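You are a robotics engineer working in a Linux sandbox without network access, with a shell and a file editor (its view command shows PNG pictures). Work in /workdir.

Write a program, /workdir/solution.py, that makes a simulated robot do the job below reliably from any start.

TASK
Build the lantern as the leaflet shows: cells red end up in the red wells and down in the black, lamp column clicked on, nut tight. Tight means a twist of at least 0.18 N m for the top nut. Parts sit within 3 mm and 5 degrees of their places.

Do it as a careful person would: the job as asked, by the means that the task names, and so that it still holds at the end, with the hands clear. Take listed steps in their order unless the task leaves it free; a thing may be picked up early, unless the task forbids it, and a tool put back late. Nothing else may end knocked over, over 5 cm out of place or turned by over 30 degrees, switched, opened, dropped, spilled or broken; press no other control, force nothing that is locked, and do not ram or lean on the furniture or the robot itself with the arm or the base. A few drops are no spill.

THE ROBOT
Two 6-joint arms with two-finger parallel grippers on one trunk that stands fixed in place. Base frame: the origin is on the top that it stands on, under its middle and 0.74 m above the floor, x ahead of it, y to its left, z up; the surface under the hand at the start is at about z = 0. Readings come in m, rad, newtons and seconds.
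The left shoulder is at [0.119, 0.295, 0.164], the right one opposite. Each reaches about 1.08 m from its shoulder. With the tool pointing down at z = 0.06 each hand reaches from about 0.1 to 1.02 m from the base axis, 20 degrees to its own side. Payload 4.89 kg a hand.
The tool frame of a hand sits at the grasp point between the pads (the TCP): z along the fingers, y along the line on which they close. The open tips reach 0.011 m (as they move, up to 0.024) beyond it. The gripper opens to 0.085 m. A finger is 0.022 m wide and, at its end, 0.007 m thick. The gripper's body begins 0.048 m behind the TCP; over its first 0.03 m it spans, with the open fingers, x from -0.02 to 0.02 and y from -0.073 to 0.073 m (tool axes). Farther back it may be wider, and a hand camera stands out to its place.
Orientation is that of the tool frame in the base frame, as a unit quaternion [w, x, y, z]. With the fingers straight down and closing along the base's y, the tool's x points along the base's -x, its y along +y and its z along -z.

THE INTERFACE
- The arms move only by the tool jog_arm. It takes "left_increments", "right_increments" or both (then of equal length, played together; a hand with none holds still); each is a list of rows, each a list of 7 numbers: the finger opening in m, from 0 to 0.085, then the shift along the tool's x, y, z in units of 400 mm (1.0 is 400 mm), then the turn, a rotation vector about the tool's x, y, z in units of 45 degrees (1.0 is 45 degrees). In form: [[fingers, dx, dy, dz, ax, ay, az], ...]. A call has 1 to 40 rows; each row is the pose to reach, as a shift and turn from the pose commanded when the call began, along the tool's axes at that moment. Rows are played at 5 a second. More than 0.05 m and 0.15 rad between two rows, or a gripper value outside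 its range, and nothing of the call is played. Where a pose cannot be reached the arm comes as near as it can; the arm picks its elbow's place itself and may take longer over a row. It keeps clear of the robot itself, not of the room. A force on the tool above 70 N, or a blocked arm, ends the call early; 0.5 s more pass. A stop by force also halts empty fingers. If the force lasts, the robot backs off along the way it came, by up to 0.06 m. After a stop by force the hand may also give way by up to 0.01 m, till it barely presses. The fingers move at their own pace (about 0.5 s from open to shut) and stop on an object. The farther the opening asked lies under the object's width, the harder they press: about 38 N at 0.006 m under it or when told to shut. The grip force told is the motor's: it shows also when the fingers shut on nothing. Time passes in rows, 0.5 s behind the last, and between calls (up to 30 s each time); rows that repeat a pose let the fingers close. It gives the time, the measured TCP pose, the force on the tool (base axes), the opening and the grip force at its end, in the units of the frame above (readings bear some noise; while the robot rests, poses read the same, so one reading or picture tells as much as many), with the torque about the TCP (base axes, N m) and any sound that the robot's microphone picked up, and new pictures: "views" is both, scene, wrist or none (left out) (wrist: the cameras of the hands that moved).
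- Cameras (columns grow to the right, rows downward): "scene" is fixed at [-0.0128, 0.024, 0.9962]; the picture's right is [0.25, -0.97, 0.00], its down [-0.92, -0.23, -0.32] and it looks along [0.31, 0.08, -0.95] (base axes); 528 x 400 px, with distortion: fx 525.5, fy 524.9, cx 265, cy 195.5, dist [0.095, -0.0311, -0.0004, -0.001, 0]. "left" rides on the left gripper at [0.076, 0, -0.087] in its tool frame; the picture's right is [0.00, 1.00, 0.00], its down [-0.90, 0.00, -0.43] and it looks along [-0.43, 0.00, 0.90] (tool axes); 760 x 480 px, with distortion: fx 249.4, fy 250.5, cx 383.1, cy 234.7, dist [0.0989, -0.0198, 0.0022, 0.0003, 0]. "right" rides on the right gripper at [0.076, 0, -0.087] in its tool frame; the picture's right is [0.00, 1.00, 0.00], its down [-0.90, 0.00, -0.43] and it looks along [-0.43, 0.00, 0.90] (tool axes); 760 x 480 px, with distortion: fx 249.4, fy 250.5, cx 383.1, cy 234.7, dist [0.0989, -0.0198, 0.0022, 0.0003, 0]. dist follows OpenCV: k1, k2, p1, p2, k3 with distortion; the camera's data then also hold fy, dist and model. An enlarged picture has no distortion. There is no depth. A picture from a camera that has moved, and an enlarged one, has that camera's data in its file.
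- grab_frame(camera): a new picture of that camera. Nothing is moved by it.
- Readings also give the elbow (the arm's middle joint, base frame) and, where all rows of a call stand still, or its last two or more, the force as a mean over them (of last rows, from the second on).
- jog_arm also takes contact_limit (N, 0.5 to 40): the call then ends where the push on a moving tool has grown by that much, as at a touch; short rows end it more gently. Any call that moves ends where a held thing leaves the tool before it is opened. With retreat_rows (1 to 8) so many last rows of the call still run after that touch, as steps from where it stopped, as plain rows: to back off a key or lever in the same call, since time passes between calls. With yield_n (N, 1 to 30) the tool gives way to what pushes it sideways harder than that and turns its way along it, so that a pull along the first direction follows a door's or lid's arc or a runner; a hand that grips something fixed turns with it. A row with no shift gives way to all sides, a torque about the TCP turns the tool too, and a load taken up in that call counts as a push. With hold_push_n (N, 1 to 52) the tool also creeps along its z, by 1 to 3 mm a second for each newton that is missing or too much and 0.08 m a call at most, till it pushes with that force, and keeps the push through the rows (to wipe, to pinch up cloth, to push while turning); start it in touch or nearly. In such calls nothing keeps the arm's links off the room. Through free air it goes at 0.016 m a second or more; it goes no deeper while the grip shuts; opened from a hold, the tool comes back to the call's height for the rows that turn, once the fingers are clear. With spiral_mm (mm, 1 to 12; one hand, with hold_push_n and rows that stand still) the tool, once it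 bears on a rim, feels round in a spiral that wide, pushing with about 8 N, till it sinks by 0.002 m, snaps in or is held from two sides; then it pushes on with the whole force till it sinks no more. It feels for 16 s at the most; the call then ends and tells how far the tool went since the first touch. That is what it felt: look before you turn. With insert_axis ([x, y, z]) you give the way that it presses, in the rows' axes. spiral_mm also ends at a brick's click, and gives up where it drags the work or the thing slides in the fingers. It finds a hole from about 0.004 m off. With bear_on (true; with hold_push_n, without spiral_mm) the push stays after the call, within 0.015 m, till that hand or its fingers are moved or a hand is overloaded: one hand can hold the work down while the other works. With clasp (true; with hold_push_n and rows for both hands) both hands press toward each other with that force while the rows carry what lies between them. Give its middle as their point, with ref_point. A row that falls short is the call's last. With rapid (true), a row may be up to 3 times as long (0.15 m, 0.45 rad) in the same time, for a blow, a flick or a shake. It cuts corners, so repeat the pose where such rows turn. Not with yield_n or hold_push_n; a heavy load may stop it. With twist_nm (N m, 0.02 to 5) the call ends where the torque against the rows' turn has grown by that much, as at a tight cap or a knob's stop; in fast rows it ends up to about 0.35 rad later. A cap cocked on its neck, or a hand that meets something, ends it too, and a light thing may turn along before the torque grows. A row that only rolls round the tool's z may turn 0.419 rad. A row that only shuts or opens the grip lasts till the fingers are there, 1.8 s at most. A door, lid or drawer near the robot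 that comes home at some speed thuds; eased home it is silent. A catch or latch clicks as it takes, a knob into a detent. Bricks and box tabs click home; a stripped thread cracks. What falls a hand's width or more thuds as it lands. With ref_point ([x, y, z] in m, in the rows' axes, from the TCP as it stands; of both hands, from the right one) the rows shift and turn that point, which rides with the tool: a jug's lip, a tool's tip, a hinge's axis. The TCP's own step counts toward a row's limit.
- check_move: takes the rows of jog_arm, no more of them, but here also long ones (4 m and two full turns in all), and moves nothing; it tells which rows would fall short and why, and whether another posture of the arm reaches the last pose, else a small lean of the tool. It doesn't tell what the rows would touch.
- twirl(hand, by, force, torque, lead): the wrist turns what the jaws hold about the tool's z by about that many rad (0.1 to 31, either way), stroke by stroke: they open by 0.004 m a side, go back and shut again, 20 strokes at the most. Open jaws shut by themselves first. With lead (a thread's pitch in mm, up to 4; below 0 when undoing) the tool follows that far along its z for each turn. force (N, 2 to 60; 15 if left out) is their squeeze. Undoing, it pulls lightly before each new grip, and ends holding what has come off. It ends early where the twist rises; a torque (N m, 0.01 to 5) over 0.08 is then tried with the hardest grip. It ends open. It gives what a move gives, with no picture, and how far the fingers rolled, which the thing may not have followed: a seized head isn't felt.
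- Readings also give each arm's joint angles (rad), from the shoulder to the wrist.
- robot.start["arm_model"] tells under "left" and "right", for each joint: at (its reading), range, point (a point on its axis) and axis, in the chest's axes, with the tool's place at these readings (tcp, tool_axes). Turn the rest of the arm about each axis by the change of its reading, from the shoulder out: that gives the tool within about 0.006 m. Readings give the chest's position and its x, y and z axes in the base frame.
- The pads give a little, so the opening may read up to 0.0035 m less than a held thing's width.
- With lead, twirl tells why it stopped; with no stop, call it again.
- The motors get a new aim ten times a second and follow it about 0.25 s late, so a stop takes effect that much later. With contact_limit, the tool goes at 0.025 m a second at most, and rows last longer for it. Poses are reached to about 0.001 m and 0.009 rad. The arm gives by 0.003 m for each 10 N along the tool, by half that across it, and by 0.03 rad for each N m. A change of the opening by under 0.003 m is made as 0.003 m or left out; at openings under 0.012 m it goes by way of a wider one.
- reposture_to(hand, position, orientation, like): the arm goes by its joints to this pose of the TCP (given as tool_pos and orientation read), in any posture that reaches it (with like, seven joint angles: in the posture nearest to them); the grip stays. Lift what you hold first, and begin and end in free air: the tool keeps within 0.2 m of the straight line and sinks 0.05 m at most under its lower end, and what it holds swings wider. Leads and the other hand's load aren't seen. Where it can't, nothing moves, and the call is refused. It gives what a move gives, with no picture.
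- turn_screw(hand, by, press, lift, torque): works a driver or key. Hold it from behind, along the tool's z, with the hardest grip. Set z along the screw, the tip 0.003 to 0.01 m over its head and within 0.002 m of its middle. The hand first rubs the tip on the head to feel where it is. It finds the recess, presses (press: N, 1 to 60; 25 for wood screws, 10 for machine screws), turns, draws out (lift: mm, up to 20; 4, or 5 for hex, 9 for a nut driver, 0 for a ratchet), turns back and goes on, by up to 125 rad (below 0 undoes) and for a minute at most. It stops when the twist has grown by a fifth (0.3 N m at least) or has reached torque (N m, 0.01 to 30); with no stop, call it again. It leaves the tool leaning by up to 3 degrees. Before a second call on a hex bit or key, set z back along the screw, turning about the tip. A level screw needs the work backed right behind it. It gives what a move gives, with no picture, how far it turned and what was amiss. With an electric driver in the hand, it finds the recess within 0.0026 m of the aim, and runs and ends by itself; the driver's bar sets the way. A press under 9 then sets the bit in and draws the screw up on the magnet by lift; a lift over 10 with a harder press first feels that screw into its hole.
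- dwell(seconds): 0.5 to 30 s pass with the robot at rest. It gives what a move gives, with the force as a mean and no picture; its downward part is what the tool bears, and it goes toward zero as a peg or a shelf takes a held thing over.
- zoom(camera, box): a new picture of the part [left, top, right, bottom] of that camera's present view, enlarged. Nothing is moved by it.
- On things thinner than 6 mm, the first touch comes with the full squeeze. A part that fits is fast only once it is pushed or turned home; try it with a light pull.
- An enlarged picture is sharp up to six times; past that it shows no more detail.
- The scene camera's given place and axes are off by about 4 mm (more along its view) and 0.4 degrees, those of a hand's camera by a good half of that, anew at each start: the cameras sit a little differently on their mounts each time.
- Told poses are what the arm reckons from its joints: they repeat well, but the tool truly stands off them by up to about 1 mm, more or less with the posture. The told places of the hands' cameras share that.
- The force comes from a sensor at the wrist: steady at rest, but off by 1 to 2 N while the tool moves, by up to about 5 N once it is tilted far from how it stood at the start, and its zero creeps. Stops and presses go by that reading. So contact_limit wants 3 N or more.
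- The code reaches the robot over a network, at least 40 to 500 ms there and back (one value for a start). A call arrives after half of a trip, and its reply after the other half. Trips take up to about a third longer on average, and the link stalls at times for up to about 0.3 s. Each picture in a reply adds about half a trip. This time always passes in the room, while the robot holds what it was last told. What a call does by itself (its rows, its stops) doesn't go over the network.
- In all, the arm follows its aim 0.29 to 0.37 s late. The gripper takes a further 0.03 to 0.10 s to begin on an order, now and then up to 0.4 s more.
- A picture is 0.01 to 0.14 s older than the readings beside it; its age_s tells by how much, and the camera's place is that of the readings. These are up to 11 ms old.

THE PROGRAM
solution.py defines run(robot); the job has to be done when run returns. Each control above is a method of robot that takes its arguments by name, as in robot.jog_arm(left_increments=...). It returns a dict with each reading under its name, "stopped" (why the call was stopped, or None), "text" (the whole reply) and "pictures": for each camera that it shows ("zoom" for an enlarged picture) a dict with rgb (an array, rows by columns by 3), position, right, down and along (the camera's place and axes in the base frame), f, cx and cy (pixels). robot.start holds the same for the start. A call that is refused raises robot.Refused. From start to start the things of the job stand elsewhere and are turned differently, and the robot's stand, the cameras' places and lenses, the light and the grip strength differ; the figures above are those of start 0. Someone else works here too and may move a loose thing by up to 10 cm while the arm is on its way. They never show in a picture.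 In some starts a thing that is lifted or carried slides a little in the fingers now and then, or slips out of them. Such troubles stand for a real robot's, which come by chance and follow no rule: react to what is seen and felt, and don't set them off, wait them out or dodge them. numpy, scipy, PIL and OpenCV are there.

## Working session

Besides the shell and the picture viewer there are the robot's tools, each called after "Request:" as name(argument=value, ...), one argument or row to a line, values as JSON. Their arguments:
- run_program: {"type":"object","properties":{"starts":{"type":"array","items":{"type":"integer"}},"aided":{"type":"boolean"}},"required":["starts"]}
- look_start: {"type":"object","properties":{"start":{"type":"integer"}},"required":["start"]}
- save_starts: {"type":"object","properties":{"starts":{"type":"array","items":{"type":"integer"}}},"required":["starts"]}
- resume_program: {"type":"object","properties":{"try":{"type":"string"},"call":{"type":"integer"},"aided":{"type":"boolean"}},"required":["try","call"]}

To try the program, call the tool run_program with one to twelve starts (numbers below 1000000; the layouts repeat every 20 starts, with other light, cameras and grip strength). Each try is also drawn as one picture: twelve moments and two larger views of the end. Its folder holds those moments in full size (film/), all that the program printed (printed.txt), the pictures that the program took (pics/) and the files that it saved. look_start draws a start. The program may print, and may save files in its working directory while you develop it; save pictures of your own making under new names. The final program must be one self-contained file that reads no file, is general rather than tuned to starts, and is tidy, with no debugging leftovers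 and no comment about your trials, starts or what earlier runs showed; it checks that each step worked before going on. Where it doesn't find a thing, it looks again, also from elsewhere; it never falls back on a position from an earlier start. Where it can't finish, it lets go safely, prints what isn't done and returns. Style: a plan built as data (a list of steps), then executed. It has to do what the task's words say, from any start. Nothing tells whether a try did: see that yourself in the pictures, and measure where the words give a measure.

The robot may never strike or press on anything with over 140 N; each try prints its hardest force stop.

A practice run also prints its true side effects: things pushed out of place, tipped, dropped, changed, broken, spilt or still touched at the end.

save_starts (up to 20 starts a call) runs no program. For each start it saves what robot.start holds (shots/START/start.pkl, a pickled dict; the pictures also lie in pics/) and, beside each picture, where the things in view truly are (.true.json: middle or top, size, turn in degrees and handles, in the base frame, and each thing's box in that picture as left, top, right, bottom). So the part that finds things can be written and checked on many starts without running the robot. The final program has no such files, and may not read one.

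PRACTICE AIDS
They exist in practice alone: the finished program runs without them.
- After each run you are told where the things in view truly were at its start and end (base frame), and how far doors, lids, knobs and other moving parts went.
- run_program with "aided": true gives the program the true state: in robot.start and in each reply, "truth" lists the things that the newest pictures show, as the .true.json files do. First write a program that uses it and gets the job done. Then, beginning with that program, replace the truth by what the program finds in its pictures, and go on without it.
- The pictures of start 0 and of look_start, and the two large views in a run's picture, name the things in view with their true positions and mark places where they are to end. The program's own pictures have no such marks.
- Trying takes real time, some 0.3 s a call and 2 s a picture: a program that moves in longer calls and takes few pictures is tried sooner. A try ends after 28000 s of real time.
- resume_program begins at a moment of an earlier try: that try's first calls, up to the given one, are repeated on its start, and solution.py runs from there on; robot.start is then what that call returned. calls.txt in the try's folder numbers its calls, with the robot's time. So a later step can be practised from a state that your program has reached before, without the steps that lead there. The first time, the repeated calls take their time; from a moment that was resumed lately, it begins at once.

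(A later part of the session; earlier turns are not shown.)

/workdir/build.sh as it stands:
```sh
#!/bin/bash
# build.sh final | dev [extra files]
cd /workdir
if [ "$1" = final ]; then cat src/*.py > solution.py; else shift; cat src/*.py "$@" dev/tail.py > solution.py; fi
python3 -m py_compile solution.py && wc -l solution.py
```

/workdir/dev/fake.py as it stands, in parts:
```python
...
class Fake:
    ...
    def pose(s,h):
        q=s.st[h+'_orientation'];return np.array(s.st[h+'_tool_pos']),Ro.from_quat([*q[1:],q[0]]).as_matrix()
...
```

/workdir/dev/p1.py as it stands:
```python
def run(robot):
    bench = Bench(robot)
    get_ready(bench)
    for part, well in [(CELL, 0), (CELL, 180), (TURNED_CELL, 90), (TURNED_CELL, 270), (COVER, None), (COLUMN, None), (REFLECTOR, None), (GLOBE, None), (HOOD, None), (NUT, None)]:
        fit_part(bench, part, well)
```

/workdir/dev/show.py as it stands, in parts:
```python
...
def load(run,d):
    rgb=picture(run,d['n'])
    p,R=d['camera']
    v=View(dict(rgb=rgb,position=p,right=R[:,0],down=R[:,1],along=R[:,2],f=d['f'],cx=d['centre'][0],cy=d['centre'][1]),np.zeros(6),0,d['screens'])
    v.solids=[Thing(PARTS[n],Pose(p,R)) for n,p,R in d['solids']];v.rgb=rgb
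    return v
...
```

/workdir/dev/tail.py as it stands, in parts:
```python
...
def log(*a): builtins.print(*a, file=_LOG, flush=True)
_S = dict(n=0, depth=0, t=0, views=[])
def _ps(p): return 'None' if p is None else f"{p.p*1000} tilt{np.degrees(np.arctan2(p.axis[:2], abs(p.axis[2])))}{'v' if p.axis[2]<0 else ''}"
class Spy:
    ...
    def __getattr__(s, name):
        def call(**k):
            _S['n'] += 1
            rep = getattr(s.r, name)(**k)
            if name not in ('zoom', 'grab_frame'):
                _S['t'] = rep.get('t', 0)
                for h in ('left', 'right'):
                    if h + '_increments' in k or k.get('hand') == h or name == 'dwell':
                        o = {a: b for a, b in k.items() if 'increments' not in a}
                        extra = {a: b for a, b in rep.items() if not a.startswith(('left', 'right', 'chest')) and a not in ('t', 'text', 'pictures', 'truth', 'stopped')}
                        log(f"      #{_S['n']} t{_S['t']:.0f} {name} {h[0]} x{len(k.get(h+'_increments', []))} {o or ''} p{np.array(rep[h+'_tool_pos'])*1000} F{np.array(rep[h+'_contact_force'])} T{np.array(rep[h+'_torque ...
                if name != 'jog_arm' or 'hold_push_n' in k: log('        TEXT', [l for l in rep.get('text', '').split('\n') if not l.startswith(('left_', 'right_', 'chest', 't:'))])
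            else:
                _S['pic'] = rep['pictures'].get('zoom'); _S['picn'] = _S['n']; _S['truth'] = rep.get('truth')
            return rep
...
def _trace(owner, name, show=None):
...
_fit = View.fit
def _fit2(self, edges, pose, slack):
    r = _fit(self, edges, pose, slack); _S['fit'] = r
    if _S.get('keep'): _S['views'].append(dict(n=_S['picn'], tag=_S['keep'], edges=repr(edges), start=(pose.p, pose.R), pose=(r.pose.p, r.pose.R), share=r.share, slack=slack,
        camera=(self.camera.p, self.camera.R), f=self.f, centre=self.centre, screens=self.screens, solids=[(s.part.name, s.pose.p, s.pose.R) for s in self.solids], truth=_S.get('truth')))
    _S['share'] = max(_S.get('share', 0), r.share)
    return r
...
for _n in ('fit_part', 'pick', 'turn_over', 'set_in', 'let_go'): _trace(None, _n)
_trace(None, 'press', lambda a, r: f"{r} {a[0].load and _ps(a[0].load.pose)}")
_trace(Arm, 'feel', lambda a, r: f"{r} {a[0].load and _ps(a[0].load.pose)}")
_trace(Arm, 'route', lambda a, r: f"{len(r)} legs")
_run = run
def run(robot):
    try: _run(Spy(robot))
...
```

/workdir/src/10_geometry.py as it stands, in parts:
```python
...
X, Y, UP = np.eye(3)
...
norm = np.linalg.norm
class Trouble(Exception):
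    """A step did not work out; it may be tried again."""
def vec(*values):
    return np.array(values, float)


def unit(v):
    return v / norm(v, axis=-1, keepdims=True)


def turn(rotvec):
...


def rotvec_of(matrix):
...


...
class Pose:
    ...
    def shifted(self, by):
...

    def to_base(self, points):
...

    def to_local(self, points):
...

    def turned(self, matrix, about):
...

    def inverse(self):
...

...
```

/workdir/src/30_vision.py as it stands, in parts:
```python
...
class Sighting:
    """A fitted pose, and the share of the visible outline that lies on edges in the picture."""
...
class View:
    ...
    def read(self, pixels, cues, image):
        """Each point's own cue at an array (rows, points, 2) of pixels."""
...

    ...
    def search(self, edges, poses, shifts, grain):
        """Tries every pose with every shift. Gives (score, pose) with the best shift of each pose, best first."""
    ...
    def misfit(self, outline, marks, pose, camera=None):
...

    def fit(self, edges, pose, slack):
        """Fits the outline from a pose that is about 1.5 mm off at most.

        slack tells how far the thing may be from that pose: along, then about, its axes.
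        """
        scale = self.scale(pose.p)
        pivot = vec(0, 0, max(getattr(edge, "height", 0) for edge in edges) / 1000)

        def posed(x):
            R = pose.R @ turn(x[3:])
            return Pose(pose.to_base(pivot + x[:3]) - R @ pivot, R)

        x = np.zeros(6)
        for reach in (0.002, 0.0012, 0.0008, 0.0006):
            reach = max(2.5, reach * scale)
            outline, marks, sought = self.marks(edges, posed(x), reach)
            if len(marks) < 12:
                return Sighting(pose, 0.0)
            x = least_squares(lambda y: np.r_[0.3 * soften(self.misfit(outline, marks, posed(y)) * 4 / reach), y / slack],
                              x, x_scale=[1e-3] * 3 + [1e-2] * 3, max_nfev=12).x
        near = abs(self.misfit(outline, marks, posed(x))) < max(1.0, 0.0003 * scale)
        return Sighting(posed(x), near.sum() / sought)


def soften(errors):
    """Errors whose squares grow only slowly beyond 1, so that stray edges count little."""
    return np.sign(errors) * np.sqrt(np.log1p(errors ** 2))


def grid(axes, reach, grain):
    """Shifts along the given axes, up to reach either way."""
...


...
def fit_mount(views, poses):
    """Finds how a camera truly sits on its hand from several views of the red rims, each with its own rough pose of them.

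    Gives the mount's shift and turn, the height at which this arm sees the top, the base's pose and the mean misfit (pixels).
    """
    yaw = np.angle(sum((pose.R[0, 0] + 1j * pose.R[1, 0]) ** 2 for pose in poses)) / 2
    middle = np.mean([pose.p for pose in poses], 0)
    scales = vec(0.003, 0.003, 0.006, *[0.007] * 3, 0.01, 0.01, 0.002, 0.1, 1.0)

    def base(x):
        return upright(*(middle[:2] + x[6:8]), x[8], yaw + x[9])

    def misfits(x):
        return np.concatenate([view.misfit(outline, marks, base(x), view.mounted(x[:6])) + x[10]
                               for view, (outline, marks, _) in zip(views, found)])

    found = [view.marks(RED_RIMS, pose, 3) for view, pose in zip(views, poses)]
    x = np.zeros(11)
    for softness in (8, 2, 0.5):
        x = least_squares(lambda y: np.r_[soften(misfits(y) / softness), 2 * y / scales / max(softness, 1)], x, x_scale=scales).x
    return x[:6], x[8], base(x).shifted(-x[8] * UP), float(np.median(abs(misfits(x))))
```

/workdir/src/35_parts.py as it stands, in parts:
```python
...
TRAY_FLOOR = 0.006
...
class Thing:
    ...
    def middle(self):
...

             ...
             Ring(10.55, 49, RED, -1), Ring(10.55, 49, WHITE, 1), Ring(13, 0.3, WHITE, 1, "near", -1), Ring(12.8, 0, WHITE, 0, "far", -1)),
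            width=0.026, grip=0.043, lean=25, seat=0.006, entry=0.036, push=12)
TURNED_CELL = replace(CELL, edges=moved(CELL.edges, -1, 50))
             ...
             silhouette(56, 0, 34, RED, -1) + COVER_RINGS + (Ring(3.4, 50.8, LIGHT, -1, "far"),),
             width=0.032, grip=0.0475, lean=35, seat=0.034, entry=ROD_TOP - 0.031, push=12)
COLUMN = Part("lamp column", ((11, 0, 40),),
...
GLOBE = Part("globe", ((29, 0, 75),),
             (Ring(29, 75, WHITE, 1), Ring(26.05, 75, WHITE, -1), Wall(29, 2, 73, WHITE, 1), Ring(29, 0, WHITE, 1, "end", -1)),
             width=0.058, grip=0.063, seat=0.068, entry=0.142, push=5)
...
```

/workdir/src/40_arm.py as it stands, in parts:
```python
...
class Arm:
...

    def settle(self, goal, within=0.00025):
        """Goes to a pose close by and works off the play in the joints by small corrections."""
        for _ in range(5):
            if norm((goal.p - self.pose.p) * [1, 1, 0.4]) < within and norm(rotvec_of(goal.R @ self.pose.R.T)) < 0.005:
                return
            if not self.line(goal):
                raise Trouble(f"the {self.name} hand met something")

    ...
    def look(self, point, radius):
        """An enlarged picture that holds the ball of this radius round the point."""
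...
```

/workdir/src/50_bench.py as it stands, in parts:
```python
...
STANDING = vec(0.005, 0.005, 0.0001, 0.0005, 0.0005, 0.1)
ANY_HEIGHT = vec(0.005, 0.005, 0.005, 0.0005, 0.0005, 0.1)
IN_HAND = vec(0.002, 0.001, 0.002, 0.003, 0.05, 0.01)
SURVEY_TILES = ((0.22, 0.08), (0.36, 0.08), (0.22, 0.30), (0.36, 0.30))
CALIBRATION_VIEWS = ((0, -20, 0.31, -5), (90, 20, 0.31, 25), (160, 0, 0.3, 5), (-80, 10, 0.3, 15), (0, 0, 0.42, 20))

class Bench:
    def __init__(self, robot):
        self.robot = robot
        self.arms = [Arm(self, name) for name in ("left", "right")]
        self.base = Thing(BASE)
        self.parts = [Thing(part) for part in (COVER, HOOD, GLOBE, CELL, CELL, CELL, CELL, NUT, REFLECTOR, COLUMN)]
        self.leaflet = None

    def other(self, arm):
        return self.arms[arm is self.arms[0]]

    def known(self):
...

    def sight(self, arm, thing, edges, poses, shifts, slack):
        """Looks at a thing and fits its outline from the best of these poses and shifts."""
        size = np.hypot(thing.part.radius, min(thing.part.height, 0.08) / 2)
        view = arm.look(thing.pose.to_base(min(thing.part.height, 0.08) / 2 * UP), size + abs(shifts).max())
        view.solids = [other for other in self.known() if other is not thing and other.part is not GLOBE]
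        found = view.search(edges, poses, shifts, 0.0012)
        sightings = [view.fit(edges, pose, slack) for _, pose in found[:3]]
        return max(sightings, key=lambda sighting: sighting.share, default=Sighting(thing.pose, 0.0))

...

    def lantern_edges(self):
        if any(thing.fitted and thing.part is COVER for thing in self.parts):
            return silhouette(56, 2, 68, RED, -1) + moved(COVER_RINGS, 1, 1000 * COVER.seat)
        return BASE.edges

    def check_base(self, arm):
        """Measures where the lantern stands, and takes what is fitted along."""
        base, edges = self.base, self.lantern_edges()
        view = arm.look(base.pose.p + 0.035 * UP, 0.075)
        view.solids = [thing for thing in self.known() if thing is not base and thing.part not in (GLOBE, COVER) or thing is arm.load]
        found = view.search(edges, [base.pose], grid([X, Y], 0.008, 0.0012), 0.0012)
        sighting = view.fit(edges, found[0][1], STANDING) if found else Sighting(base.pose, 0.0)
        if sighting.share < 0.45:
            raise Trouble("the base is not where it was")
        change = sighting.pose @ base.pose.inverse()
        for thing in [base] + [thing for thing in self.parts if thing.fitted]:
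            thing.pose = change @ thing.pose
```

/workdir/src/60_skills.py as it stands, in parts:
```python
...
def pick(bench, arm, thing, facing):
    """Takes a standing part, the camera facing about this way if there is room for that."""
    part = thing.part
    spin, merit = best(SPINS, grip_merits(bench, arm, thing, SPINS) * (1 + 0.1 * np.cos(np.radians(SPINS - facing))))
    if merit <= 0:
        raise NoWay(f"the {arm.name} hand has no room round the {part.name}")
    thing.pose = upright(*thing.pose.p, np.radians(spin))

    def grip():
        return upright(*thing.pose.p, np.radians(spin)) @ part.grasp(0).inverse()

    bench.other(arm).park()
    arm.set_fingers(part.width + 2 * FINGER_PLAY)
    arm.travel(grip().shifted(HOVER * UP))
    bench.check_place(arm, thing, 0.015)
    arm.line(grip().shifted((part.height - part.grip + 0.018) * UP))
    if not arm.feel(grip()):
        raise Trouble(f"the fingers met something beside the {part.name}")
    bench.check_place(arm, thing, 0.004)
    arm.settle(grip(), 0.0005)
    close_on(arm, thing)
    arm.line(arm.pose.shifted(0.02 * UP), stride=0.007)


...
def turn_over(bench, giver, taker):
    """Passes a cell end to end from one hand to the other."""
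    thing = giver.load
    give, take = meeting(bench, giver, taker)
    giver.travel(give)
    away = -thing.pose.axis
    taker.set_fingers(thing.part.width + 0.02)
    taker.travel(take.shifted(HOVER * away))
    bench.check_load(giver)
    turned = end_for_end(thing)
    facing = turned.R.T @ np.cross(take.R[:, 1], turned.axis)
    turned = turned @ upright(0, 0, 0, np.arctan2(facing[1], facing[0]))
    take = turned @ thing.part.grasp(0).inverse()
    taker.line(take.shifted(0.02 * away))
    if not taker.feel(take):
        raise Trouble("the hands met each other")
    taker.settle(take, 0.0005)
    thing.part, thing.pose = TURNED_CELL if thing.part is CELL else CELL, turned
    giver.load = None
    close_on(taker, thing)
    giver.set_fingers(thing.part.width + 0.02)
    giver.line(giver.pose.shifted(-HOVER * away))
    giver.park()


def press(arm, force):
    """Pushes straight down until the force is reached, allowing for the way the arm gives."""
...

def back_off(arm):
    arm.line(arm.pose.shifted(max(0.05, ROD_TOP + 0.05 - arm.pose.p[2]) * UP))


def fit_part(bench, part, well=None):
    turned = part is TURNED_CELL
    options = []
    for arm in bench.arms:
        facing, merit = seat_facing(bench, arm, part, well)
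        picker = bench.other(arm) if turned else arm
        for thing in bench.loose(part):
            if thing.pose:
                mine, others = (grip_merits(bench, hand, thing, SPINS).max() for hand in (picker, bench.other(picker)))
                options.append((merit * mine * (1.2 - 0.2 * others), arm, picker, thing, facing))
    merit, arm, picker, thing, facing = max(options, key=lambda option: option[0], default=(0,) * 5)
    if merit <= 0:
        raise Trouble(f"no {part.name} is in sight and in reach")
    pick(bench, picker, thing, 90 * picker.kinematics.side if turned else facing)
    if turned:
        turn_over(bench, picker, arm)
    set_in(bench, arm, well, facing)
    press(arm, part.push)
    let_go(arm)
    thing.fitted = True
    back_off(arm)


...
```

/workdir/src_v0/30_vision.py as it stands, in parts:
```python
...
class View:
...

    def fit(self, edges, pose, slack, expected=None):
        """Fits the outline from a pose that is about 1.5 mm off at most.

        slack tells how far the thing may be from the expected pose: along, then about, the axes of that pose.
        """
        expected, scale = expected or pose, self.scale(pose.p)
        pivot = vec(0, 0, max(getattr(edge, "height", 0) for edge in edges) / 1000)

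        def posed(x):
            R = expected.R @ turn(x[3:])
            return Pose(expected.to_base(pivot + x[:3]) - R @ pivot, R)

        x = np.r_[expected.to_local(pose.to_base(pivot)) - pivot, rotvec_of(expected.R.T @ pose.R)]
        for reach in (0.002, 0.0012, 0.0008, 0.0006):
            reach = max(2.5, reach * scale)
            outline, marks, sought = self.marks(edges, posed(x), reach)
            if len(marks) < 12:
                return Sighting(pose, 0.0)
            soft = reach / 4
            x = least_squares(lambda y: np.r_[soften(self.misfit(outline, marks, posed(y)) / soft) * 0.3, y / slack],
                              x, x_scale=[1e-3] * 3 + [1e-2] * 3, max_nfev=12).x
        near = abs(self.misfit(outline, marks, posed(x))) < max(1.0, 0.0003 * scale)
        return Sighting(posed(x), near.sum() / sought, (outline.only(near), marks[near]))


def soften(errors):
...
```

View /workdir/m.png

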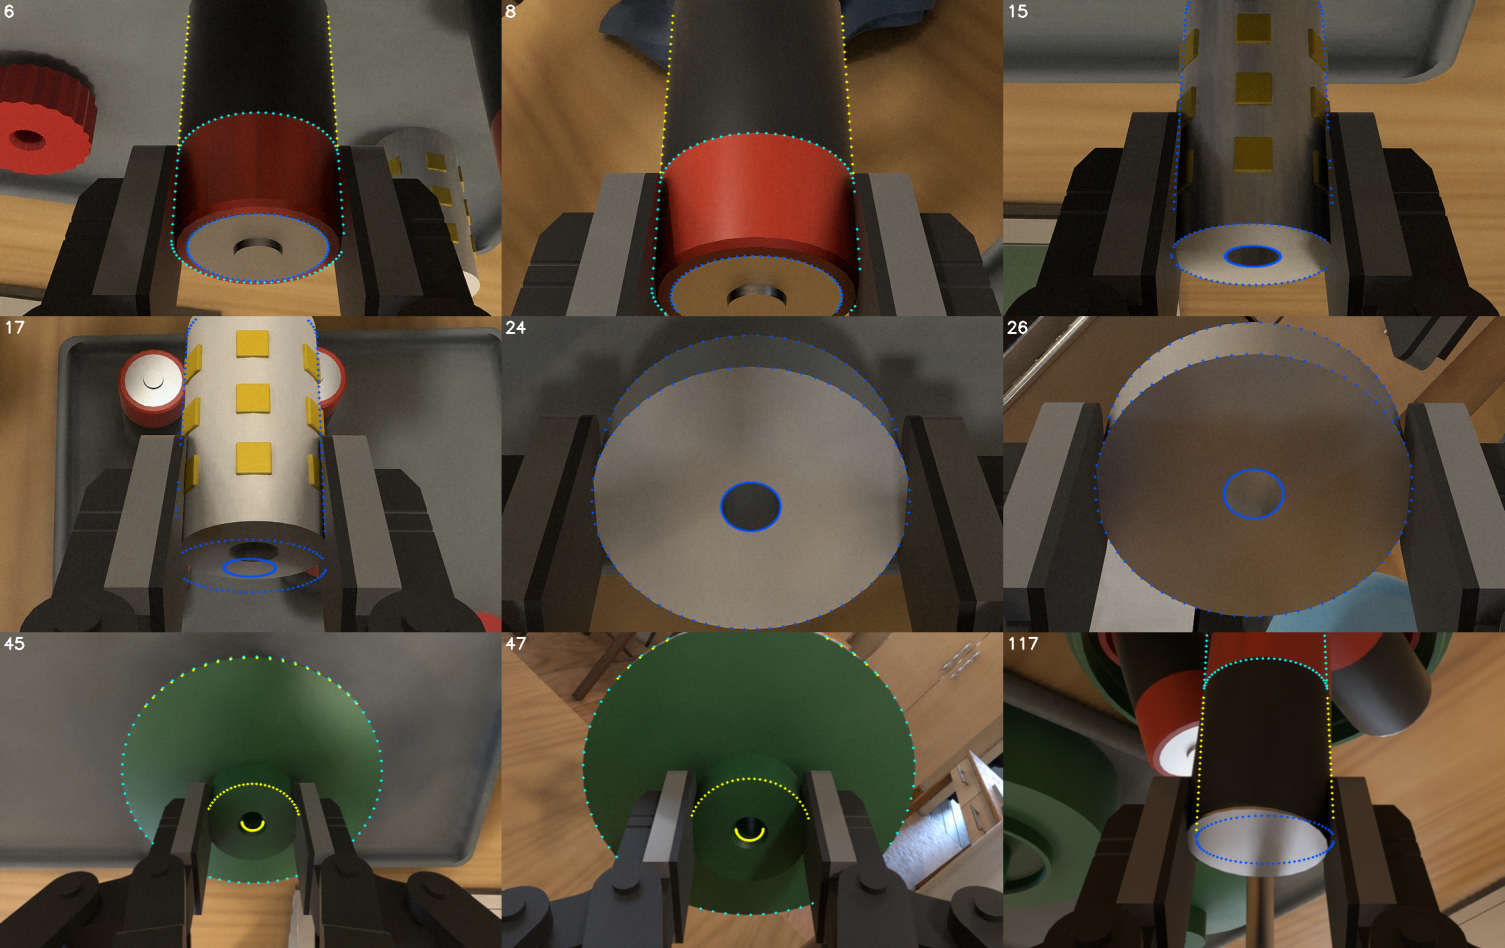

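```bash
cd /workdir && python3 - <<'E'
p='src/30_vision.py';s=open(p).read()
a=s.index("    def fit(self");b=s.index("def soften")
s=s[:a]+'''    def fit(self, edges, pose, slack, expected=None):
        """Fits the outline from a pose that is about 1.5 mm off at most.

        slack tells how far the thing may be from the expected pose: along, then about, the axes of that pose.
        """
        expected, scale = expected or pose, self.scale(pose.p)
        pivot = vec(0, 0, max(getattr(edge, "height", 0) for edge in edges) / 1000)

        def posed(x):
            R = expected.R @ turn(x[3:])
            return Pose(expected.to_base(pivot + x[:3]) - R @ pivot, R)

        x = np.r_[expected.to_local(pose.to_base(pivot)) - pivot, rotvec_of(expected.R.T @ pose.R)]
        for reach in (0.002, 0.0014, 0.001, 0.0007, 0.0006):
            reach = max(2.5, reach * scale)
            outline, marks, sought = self.marks(edges, posed(x), reach)
            if len(marks) < 12:
                return Sighting(pose, 0.0)
            x = least_squares(lambda y: np.r_[0.3 * soften(self.misfit(outline, marks, posed(y)) * 4 / reach), y / slack],
                              x, x_scale=[1e-3] * 3 + [1e-2] * 3, max_nfev=12).x
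        near = abs(self.misfit(outline, marks, posed(x))) < max(1.0, 0.0003 * scale)
        return Sighting(posed(x), near.sum() / sought)


'''+s[b:]
open(p,'w').write(s)
p='src/50_bench.py';s=open(p).read()
s=s.replace("IN_HAND = vec(0.002, 0.001, 0.002, 0.003, 0.05, 0.01)","IN_HAND = vec(0.004, 0.002, 0.004, 0.01, 0.05, 0.01)")
a=s.index("    def sight(");b=s.index("    def lantern_edges")
s=s[:a]+'''    def close_up(self, arm, thing, reach):
        view = arm.look(thing.middle(), np.hypot(thing.part.radius, thing.part.height / 2) + reach)
        view.solids = [other for other in self.known() if other is not thing and other.part is not GLOBE]
        return view

    def check_place(self, arm, thing, reach):
        """Measures where a standing part is, within reach of where it was."""
        view, edges = self.close_up(arm, thing, reach), thing.part.edges
        starts = [Pose(vec(*thing.pose.p[:2], floor), thing.pose.R) for floor in (TRAY_FLOOR, 0)]
        sighting = clearest(view.fit(edges, pose, ANY_HEIGHT) for _, pose in view.search(edges, starts, grid([X, Y], reach, GRAIN), GRAIN))
        if sighting.share < 0.45:
            raise Trouble(f"the {thing.part.name} is not where it was")
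        thing.pose = sighting.pose

    def check_load(self, arm):
        """Measures how the load sits in the fingers."""
        thing, edges, side = arm.load, arm.load.part.edges, arm.pose.R[:, 1]
        view, pads = self.close_up(arm, thing, 0.005), thing.pose.to_base(thing.part.grip * UP)
        ray = unit(pads - view.camera.p)
        poses = [thing.pose.turned(turn(side * np.radians(pitch)), pads).shifted(depth * ray)
                 for pitch in range(-15, 16, 5) for depth in (-0.005, 0, 0.005)]
        shifts = grid([np.cross(side, ray), side / 5], 0.009, GRAIN / 2)
        starts = [thing.pose] + [pose for _, pose in view.search(edges, poses, shifts, GRAIN / 2)[:4]]
        sighting = clearest(view.fit(edges, pose, IN_HAND, thing.pose) for pose in starts)
        if sighting.share < 0.4:
            raise Trouble(f"the {thing.part.name} sits badly in the {arm.name} hand")
        thing.pose = sighting.pose
        arm.grasp = arm.pose.inverse() @ thing.pose

'''+s[b:]
s=s.replace('''        found = view.search(edges, [base.pose], grid([X, Y], 0.008, 0.0012), 0.0012)
        sighting = view.fit(edges, found[0][1], STANDING) if found else Sighting(base.pose, 0.0)
''','''        sighting = clearest(view.fit(edges, pose, STANDING) for _, pose in view.search(edges, [base.pose], grid([X, Y], 0.008, GRAIN), GRAIN))
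''')
s=s.replace("SURVEY_TILES =","GRAIN = 0.0012\nSURVEY_TILES =")
s=s.replace('''

class Bench:''','''

def clearest(sightings):
    return max(sightings, key=lambda sighting: sighting.share, default=Sighting(None, 0.0))


class Bench:''')
open(p,'w').write(s)
p='dev/tail.py';s=open(p).read()
s=s.replace('''def _fit2(self, edges, pose, slack):
    r = _fit(self, edges, pose, slack); _S['fit'] = r''','''def _fit2(self, edges, pose, slack, expected=None):
    r = _fit(self, edges, pose, slack, expected); _S['fit'] = r''')
s=s.replace("start=(pose.p, pose.R),","start=(pose.p, pose.R), expected=expected and (expected.p, expected.R),")
s=s.replace("_run = run\n",'''_jog = Arm.jog
def _jog2(self, poses, **k):
    p0 = self.pose.p; r = _jog(self, poses, **k)
    if norm(poses[-1].p - p0) > 0: log(f"         step{(poses[-1].p-p0)*1000} err{(self.pose.p-poses[-1].p)*1000} aerr{np.degrees(rotvec_of(self.pose.R@poses[-1].R.T))}")
    return r
Arm.jog = _jog2
_run = run
''')
open(p,'w').write(s)
p='src/60_skills.py';s=open(p).read()
s=s.replace("    arm.settle(grip(), 0.0005)\n","    arm.settle(grip(), 0.001)\n").replace("taker.settle(take, 0.0005)","taker.settle(take, 0.001)")
open(p,'w').write(s)
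p='src/40_arm.py';s=open(p).read()
s=s.replace("def settle(self, goal, within=0.00025):","def settle(self, goal, within=0.0004):").replace("< 0.005:\n                return","< 0.008:\n                return")
open(p,'w').write(s)
E
cat > dev/lg.sh <<'E'
#!/bin/bash
# compact log: lg.sh run [all]
if [ "$2" = all ]; then grep -v "route " $1/log.txt | cut -c1-200; else grep -v -E "route (left|right) [0-9]|^ +step|^ +#[0-9]+ t[0-9]+ jog_arm . x[0-9]+  p.*/[0-9.]+ *$|feel .* True None" $1/log.txt | cut -c1-200; fi
E
chmod +x dev/lg.sh; ./build.sh dev dev/p1.py
```

```text
1271 solution.py
```

Request:
run_program(
  starts=[0],
  aided=true,
)

```text
start 0: the program ran to its end; ended at 215 s after 116 calls; force stops 0; side effects: none; picture: runs/012_start0/film.png
truly, at the start (base frame, m): lantern base middle [0.258, 0.071, 0.091], turned -7.0 degrees; lantern cell middle [0.21, 0.335, 0.031], turned 180.0 degrees; lantern cell middle [0.21, 0.275, 0.031], turned 180.0 degrees; lantern cell middle [0.27, 0.335, 0.031], turned 180.0 degrees; lantern cell middle [0.27, 0.275, 0.031], turned 180.0 degrees; cell cover middle [0.237, -0.092, 0.032], turned 180.0 degrees; reflector cone middle [0.24, 0.22, 0.014], turned 180.0 degrees; lantern globe middle [0.235, -0.215, 0.044], turned 180.0 degrees; lantern hood middle [0.361, -0.13, 0.022], turned 180.0 degrees; lamp column middle [0.33, 0.335, 0.026], turned 180.0 degrees; top nut middle [0.33, 0.235, 0.014], turned 180.0 degrees; blue shorts middle [0.371, 0.591, 0.034], its own corners (two of the hem, then the upper outer ends) [[0.382, 0.637, 0.001], [0.252, 0.628, 0.001], [0.253, 0.523, 0.005], [0.401, 0.498, 0.002]], the middle of its top edge [0.295, 0.571, 0.001], 18% lying open; lantern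 leaflet middle [0.579, 0.132, 0.133], turned -82.0 degrees; cell tray middle [0.27, 0.28, 0.007], turned -90.0 degrees; globe tray middle [0.295, -0.15, 0.007], turned -90.0 degrees
truly, at the end (base frame, m): lantern base middle [0.258, 0.071, 0.091], turned -7.0 degrees; lantern cell middle [0.281, 0.089, 0.053], turned 171.0 degrees; lantern cell middle [0.236, 0.054, 0.053], turned -172.0 degrees; lantern cell middle [0.27, 0.335, 0.031], turned 180.0 degrees; lantern cell middle [0.24, 0.094, 0.053], turned -172.0 degrees; cell cover middle [0.237, -0.092, 0.032], turned 180.0 degrees; reflector cone middle [0.24, 0.22, 0.014], turned 180.0 degrees; lantern globe middle [0.235, -0.215, 0.044], turned 180.0 degrees; lantern hood middle [0.361, -0.13, 0.022], turned 180.0 degrees; lamp column middle [0.33, 0.335, 0.026], turned 180.0 degrees; top nut middle [0.33, 0.235, 0.014], turned 180.0 degrees; cell tray middle [0.27, 0.28, 0.007], turned -90.0 degrees; blue shorts middle [0.371, 0.591, 0.034], its own corners (two of the hem, then the upper outer ends) [[0.382, 0.637, 0.001], [0.252, 0.628, 0.001], [0.253, 0.523, 0.005], [0.401, 0.498, 0.002]], the middle of its top edge [0.295, 0.571, 0.001], 18% lying open; lantern leaflet middle [0.579, 0.132, 0.133], turned -82.0 degrees
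CRASH     try: r = f(*a, **k)
             ~^^^^^^^^^
  File "solution.py", line 1240, in g
    try: return f(*a, **k)
                ~^^^^^^^^^
  File "solution.py", line 941, in check_place
    raise Trouble(f"the {thing.part.name} is not where it was")
<run_path>.Trouble: the cell is not where it was
```

```bash
cd /workdir; dev/lg.sh runs/012_start0 | sed -n '3,60p'; dev/lg.sh runs/012_start0 all | grep -A22 "set_in right 0" | head -30
```

```text
calibrate left [2.57 2.58 2.12] level -0.37 [258.41  70.42   0.  ] tilt[0. 0.] cpu0.9
calibrate right [ 0.9   0.53 -1.07] level -1.24 [258.97  71.71   0.  ] tilt[0. 0.] cpu0.9
fit_part cell 0
  pick right cell -173.798
    check_place right cell 0.015 pic#42 share 0.93 [210.3  335.56   5.51] tilt[-0. -0.] cpu0.1
      #44 t92 jog_arm r x7 {'contact_limit': 4.0} p[217.6 337.4  63.5] F[ 0.3 -0.9 -1.3] T[10. 10. -6.] gap36.5/0.2  
    check_place right cell 0.004 pic#45 share 0.84 [210.3  335.56   6.  ] tilt[-0. -0.] cpu0.1
  set_in right 0 -173.798
    check_base right pic#49 share 0.82 [258.41  71.47   0.03] tilt[-0. -0.] yaw 38.4 cpu0.1
    check_load right pic#50 share 0.77 off[ 0.52 -0.07  0.5 ] rot[-0.08 -0.07  0.25] cpu0.3
    check_load right pic#53 share 0.72 off[ 0.44 -0.12  0.28] rot[-0.04 -0.1   0.25] cpu0.3
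      #55 t105 jog_arm r x10 {'contact_limit': 4.0} p[289.3  90.6  89.3] F[ 0.9 -0.2 -4.4] T[ 8.  6. -2.] gap25.5/37.6 stopped in row 4 (right hand): touch; the commanded pose now lies on the row's li
    feel right False [281.25  89.93  31.56] tilt[ 0.09 -0.04] cpu0.0
      #56 t107 jog_arm r x3 {'contact_limit': 12} p[288.3  90.3  85.6] F[ 1.4  0.1 -4.4] T[11.  3.  1.] gap25.5/37.3 stopped in row 3 (right hand): touch; the commanded pose now lies on the row's line
    feel right 12 False [280.37  89.64  27.85] tilt[-0.02 -0.04] cpu0.0
  press right 12 True [280.37  89.64  27.85] tilt[-0.02 -0.04] cpu0.0
  let_go right
fit_part cell 180
  pick right cell 38.381
    check_place right cell 0.015 pic#61 share 0.99 [210.1  275.4    6.23] tilt[-0. -0.] cpu0.1
      #63 t121 jog_arm r x7 {'contact_limit': 4.0} p[203.3 271.6  64.5] F[1.  1.5 1.2] T[-21.  17.  -3.] gap36.5/0.2  
    check_place right cell 0.004 pic#64 share 0.90 [210.1 275.4   6. ] tilt[-0. -0.] cpu0.1
  set_in right 180 38.381
    check_base right pic#68 share 0.59 [258.41  71.47   0.03] tilt[-0. -0.] yaw 38.4 cpu0.0
    check_load right pic#69 share 0.73 off[ 0.26 -0.09 -0.33] rot[ 0.17  0.05 -0.27] cpu0.3
    check_load right pic#72 share 0.67 off[-0.    0.12 -0.41] rot[ 0.06  0.12 -0.27] cpu0.3
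      #75 t137 jog_arm r x10 {'contact_limit': 4.0} p[229.9  48.7  90.3] F[ 1.   1.4 -2.3] T[-22.  18.  -1.] gap25.5/37.0 stopped in row 4 (right hand): touch; the commanded pose now lies on the row's
    feel right False [235.57  53.64  31.88] tilt[ 0.2  -0.09] cpu0.0
      #76 t138 jog_arm r x3 {'contact_limit': 12} p[231.   50.   86.6] F[ 1.2  1.8 -0.4] T[-22.   8.  -2.] gap25.5/36.8 stopped in row 3 (right hand): touch; the commanded pose now lies on the row's l
    feel right 12 False [236.74  55.11  28.2 ] tilt[ 0.14 -0.26] cpu0.0
  press right 12 True [236.74  55.11  28.2 ] tilt[ 0.14 -0.26] cpu0.0
  let_go right
fit_part cell 90
  pick left cell -90.0
    check_place left cell 0.015 pic#82 share 0.93 [269.8  275.26   6.2 ] tilt[-0.  0.] cpu0.1
      #84 t155 jog_arm l x7 {'contact_limit': 4.0} p[273.5 268.7  65.8] F[ 1.  -0.7  0.5] T[ 6. 12.  4.] gap36.1/0.0  
    check_place left cell 0.004 pic#85 share 0.72 [268.6  276.46   6.  ] tilt[-0.  0.] cpu0.1
  turn_over left right
    meeting left right [319.6  327.7  139.39][-0.11 -0.92 -0.39] [327.55 259.47 133.69][-0.12  0.94 -0.31] cpu0.5
    check_load left pic#92 share 0.77 off[-0.44 -0.11  1.09] rot[ 0.54  0.03 -0.05] cpu0.3
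      #94 t174 jog_arm r x5 {'contact_limit': 4.0} p[328.4 261.2 134.2] F[1.2 3.2 1.1] T[-24.   3.  26.] gap46.4/0.1  
  set_in right 90 -51.619
    check_base right pic#100 share 0.74 [258.41  71.47   0.03] tilt[-0. -0.] yaw 38.4 cpu0.0
    check_load right pic#101 share 0.87 off[ 0.84  0.24 -0.68] rot[ 0.13  1.86 -0.06] cpu0.2
    check_load right pic#104 share 0.80 off[ 0.78 -0.06 -0.68] rot[ 0.31  2.04 -0.06] cpu0.2
      #106 t194 jog_arm r x10 {'contact_limit': 4.0} p[235.  101.3  89.6] F[0.3 0.8 1.1] T[ 4.  7. -2.] gap25.5/36.9 stopped in row 4 (right hand): touch; the commanded pose now lies on the row's line
    feel right False [240.54  94.44  31.2 ] tilt[-0.1  -0.25] cpu0.0
      #107 t195 jog_arm r x3 {'contact_limit': 12} p[235.1 101.   86.3] F[1.2 0.4 1.3] T[ 3. 13.  1.] gap25.5/37.3 stopped in row 3 (right hand): touch; the commanded pose now lies on the row's line, 
    feel right 12 False [240.38  94.14  27.87] tilt[ 0.13 -0.28] cpu0.0
  press right 12 True [240.38  94.14  27.87] tilt[ 0.13 -0.28] cpu0.0
  let_go right
fit_part cell 270
  pick left cell -90.0
    check_place left cell 0.015 pic#113 share 0.91 [269.47 335.04   6.29] tilt[-0.  0.] cpu0.1
      #115 t214 jog_arm l x7 {'contact_limit': 4.0} p[275.8 331.5  65.1] F[ 1.2 -1.9  0.7] T[23. 10. -3.] gap36.5/0.0  
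   pic#116 share 0.22
      !! check_place the cell is not where it was
    !! pick the cell is not where it was
  set_in right 0 -173.798
      #48 t100 jog_arm r x15  p[288.5  90.2 131.8] F[ 0.2 -0.5 -2.2] T[ 6. 13. -4.] gap25.5/37.2  
         step[  72.11 -247.06   48.  ] err[-0.91 -0.44  0.2 ] aerr[-0.19 -0.31 -0.11]
    check_base right pic#49 share 0.82 [258.41  71.47   0.03] tilt[-0. -0.] yaw 38.4 cpu0.1
    check_load right pic#50 share 0.77 off[ 0.52 -0.07  0.5 ] rot[-0.08 -0.07  0.25] cpu0.3
      #51 t101 jog_arm r x1  p[289.6  90.3 131.5] F[ 0.2 -0.4 -2.5] T[ 6. 14. -3.] gap25.5/37.3  
         step[ 0.76  0.13 -0.28] err[ 0.34 -0.03 -0.02] aerr[ 0.2  -0.04 -0.1 ]
      #52 t102 jog_arm r x2  p[289.4  90.4 101.8] F[ 0.1 -0.3 -1.8] T[4. 6. 0.] gap25.5/37.3  
         step[ -0.34   0.03 -29.98] err[0.14 0.07 0.28] aerr[0.07 0.06 0.39]
    check_load right pic#53 share 0.72 off[ 0.44 -0.12  0.28] rot[-0.04 -0.1   0.25] cpu0.3
      #54 t104 jog_arm r x1  p[289.3  90.5  96.5] F[ 0.9  0.1 -2.2] T[ 0. 20.  1.] gap25.5/37.5  
         step[-0.22 -0.14 -5.05] err[ 0.12  0.24 -0.25] aerr[ 0.04  0.09 -0.08]
      #55 t105 jog_arm r x10 {'contact_limit': 4.0} p[289.3  90.6  89.3] F[ 0.9 -0.2 -4.4] T[ 8.  6. -2.] gap25.5/37.6 stopped in row 4 (right hand): touch; the commanded pose now lies on the row's li
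         step[ -0.12  -0.24 -36.75] err[ 0.12  0.34 29.55] aerr[ 0.04  0.09 -0.08]
    feel right False [281.25  89.93  31.56] tilt[ 0.09 -0.04] cpu0.0
      #56 t107 jog_arm r x3 {'contact_limit': 12} p[288.3  90.3  85.6] F[ 1.4  0.1 -4.4] T[11.  3.  1.] gap25.5/37.3 stopped in row 3 (right hand): touch; the commanded pose now lies on the row's line
         step[ -2.21  -0.23 -10.57] err[ 1.21 -0.07  6.87] aerr[ 0.01 -0.11  0.  ]
    feel right 12 False [280.37  89.64  27.85] tilt[-0.02 -0.04] cpu0.0
  press right 12 True [280.37  89.64  27.85] tilt[-0.02 -0.04] cpu0.0
  let_go right
      #57 t108 jog_arm r x2  p[288.2  90.4  86.9] F[ 0.3 -0.4 -1.1] T[ 6. 10. -1.] gap33.4/0.1  
      #58 t111 jog_arm r x8  p[288.3  90.4 230.1] F[ 0.1  0.  -2.5] T[ 1. 17. -4.] gap33.4/0.0  
         step[  0.     0.   142.86] err[0.1  0.   0.34] aerr[0. 0. 0.]
```

```bash
cd /workdir && python3 - <<'E'
p='src/30_vision.py';s=open(p).read()
s=s.replace('''            x = least_squares(lambda y: np.r_[0.3 * soften(self.misfit(outline, marks, posed(y)) * 4 / reach), y / slack],
                              x, x_scale=[1e-3] * 3 + [1e-2] * 3, max_nfev=12).x
''','''            x = improve(lambda y: np.r_[0.3 * soften(self.misfit(outline, marks, posed(y)) * 4 / reach), y / slack],
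                        x, [1e-3] * 3 + [1e-2] * 3)
''')
s=s.replace('''        x = least_squares(lambda y: np.r_[soften(misfits(y) / softness), 2 * y / scales / max(softness, 1)], x, x_scale=scales).x
''','''        x = improve(lambda y: np.r_[soften(misfits(y) / softness), 2 * y / scales / max(softness, 1)], x, scales)
''')
s=s.replace('''def soften(errors):''','''def improve(errors, x, scales):
    """The values near x that make the squares of these errors least."""
    return x + least_squares(lambda change: errors(x + change), 0 * x, x_scale=scales, max_nfev=25).x


def soften(errors):''')
open(p,'w').write(s)
p='src/60_skills.py';s=open(p).read()
s=s.replace('''    press(arm, part.push)
''','''    drive_home(arm)
''')
s=s.replace('''def back_off(arm):''','''def drive_home(arm):
    part = arm.load.part
    for force in (8, 15, 25, 35):
        if force > part.push:
            break
        for _ in range(8):
            if press(arm, force):
                break


def back_off(arm):''')
open(p,'w').write(s)
p='src/35_parts.py';s=open(p).read()
s=s.replace("entry=0.036, push=12","entry=0.036, push=35").replace("0.031, push=12","0.031, push=25").replace("push=30","push=35").replace("push=5","push=8")
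open(p,'w').write(s)
p='dev/tail.py';s=open(p).read()
s=s.replace("""{(rep['stopped'] or '').replace('the force on the tool changed by as much as was asked','touch')[:150]}""","""{(rep['stopped'] or '').replace('the force on the tool changed by as much as was asked','touch').split('; the commanded pose')[0]}""")
s=s.replace("""_trace(None, 'press', lambda a, r: f"{r} {a[0].load and _ps(a[0].load.pose)}")\n""","")
open(p,'w').write(s)
E
grep -m1 -o "stopped in row.*" runs/012_start0/log.txt; ./build.sh dev dev/p1.py
```

```text
stopped in row 4 (right hand): touch; the commanded pose now lies on the row's line, as far along as the tool got {'stopped in row 4 (right hand)': "the force on the tool changed by as much as was asked; the commanded pose now lies on the row's line, as far along as the tool got"}
1285 solution.py
```

Request:
run_program(
  starts=[0],
  aided=true,
)

```text
start 0: the program ran to its end; ended at 397 s after 216 calls; force stops 4, the hardest at 83 N; side effects: lantern lamp is still touched; picture: runs/013_start0/film.png
truly, at the start (base frame, m): lantern base middle [0.258, 0.071, 0.091], turned -7.0 degrees; lantern cell middle [0.21, 0.335, 0.031], turned 180.0 degrees; lantern cell middle [0.21, 0.275, 0.031], turned 180.0 degrees; lantern cell middle [0.27, 0.335, 0.031], turned 180.0 degrees; lantern cell middle [0.27, 0.275, 0.031], turned 180.0 degrees; cell cover middle [0.237, -0.092, 0.032], turned 180.0 degrees; reflector cone middle [0.24, 0.22, 0.014], turned 180.0 degrees; lantern globe middle [0.235, -0.215, 0.044], turned 180.0 degrees; lantern hood middle [0.361, -0.13, 0.022], turned 180.0 degrees; lamp column middle [0.33, 0.335, 0.026], turned 180.0 degrees; top nut middle [0.33, 0.235, 0.014],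 turned 180.0 degrees; blue shorts middle [0.371, 0.591, 0.034], its own corners (two of the hem, then the upper outer ends) [[0.382, 0.637, 0.001], [0.252, 0.628, 0.001], [0.253, 0.523, 0.005], [0.401, 0.498, 0.002]], the middle of its top edge [0.295, 0.571, 0.001], 18% lying open; lantern leaflet middle [0.579, 0.132, 0.133], turned -82.0 degrees; cell tray middle [0.27, 0.28, 0.007], turned -90.0 degrees; globe tray middle [0.295, -0.15, 0.007], turned -90.0 degrees
truly, at the end (base frame, m): lantern base middle [0.256, 0.071, 0.091], turned -5.0 degrees; lantern cell middle [0.274, 0.051, 0.043], turned 38.0 degrees; lantern cell middle [0.238, 0.094, 0.037], turned -172.0 degrees; cell cover middle [0.256, 0.071, 0.064], turned -179.0 degrees; reflector cone middle [0.24, 0.22, 0.014], turned 180.0 degrees; lantern globe middle [0.235, -0.215, 0.044], turned 180.0 degrees; lantern hood middle [0.361, -0.13, 0.022], turned 180.0 degrees; lamp column middle [0.258, 0.071, 0.218], turned -117.0 degrees; top nut middle [0.33, 0.235, 0.014], turned 180.0 degrees; cell tray middle [0.27, 0.28, 0.007], turned -90.0 degrees; globe tray middle [0.295, -0.15, 0.007], turned -90.0 degrees; lantern leaflet middle [0.579, 0.132, 0.133], turned -82.0 degrees
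CRASH ine 1236, in g
    try: r = f(*a, **k)
             ~^^^^^^^^^
  File "solution.py", line 1255, in g
    try: return f(*a, **k)
                ~^^^^^^^^^
  File "solution.py", line 976, in check_base
    raise Trouble("the base is not where it was")
<run_path>.Trouble: the base is not where it was
```

```bash
cd /workdir && wc -l src/*.py dev/*.py && cat dev/lg.sh
```

```text
   94 src/10_geometry.py
  143 src/20_space.py
  264 src/30_vision.py
  119 src/35_parts.py
  202 src/40_arm.py
  159 src/50_bench.py
  214 src/60_skills.py
   58 dev/base.py
   38 dev/dims.py
   41 dev/dry.py
    1 dev/drypatch.py
   34 dev/e1.py
   65 dev/e2.py
   31 dev/e3.py
   35 dev/e4.py
   39 dev/fake.py
   20 dev/layouts.py
   48 dev/m1.py
   41 dev/m2.py
    5 dev/p1.py
   39 dev/p2.py
   37 dev/show.py
   14 dev/t1.py
    9 dev/t2.py
   24 dev/t3.py
   26 dev/t4.py
   85 dev/tail.py
 1885 total
#!/bin/bash
# compact log: lg.sh run [all]
if [ "$2" = all ]; then grep -v "route " $1/log.txt | cut -c1-200; else grep -v -E "route (left|right) [0-9]|^ +step|^ +#[0-9]+ t[0-9]+ jog_arm . x[0-9]+  p.*/[0-9.]+ *$|feel .* True None" $1/log.txt | cut -c1-200; fi
```

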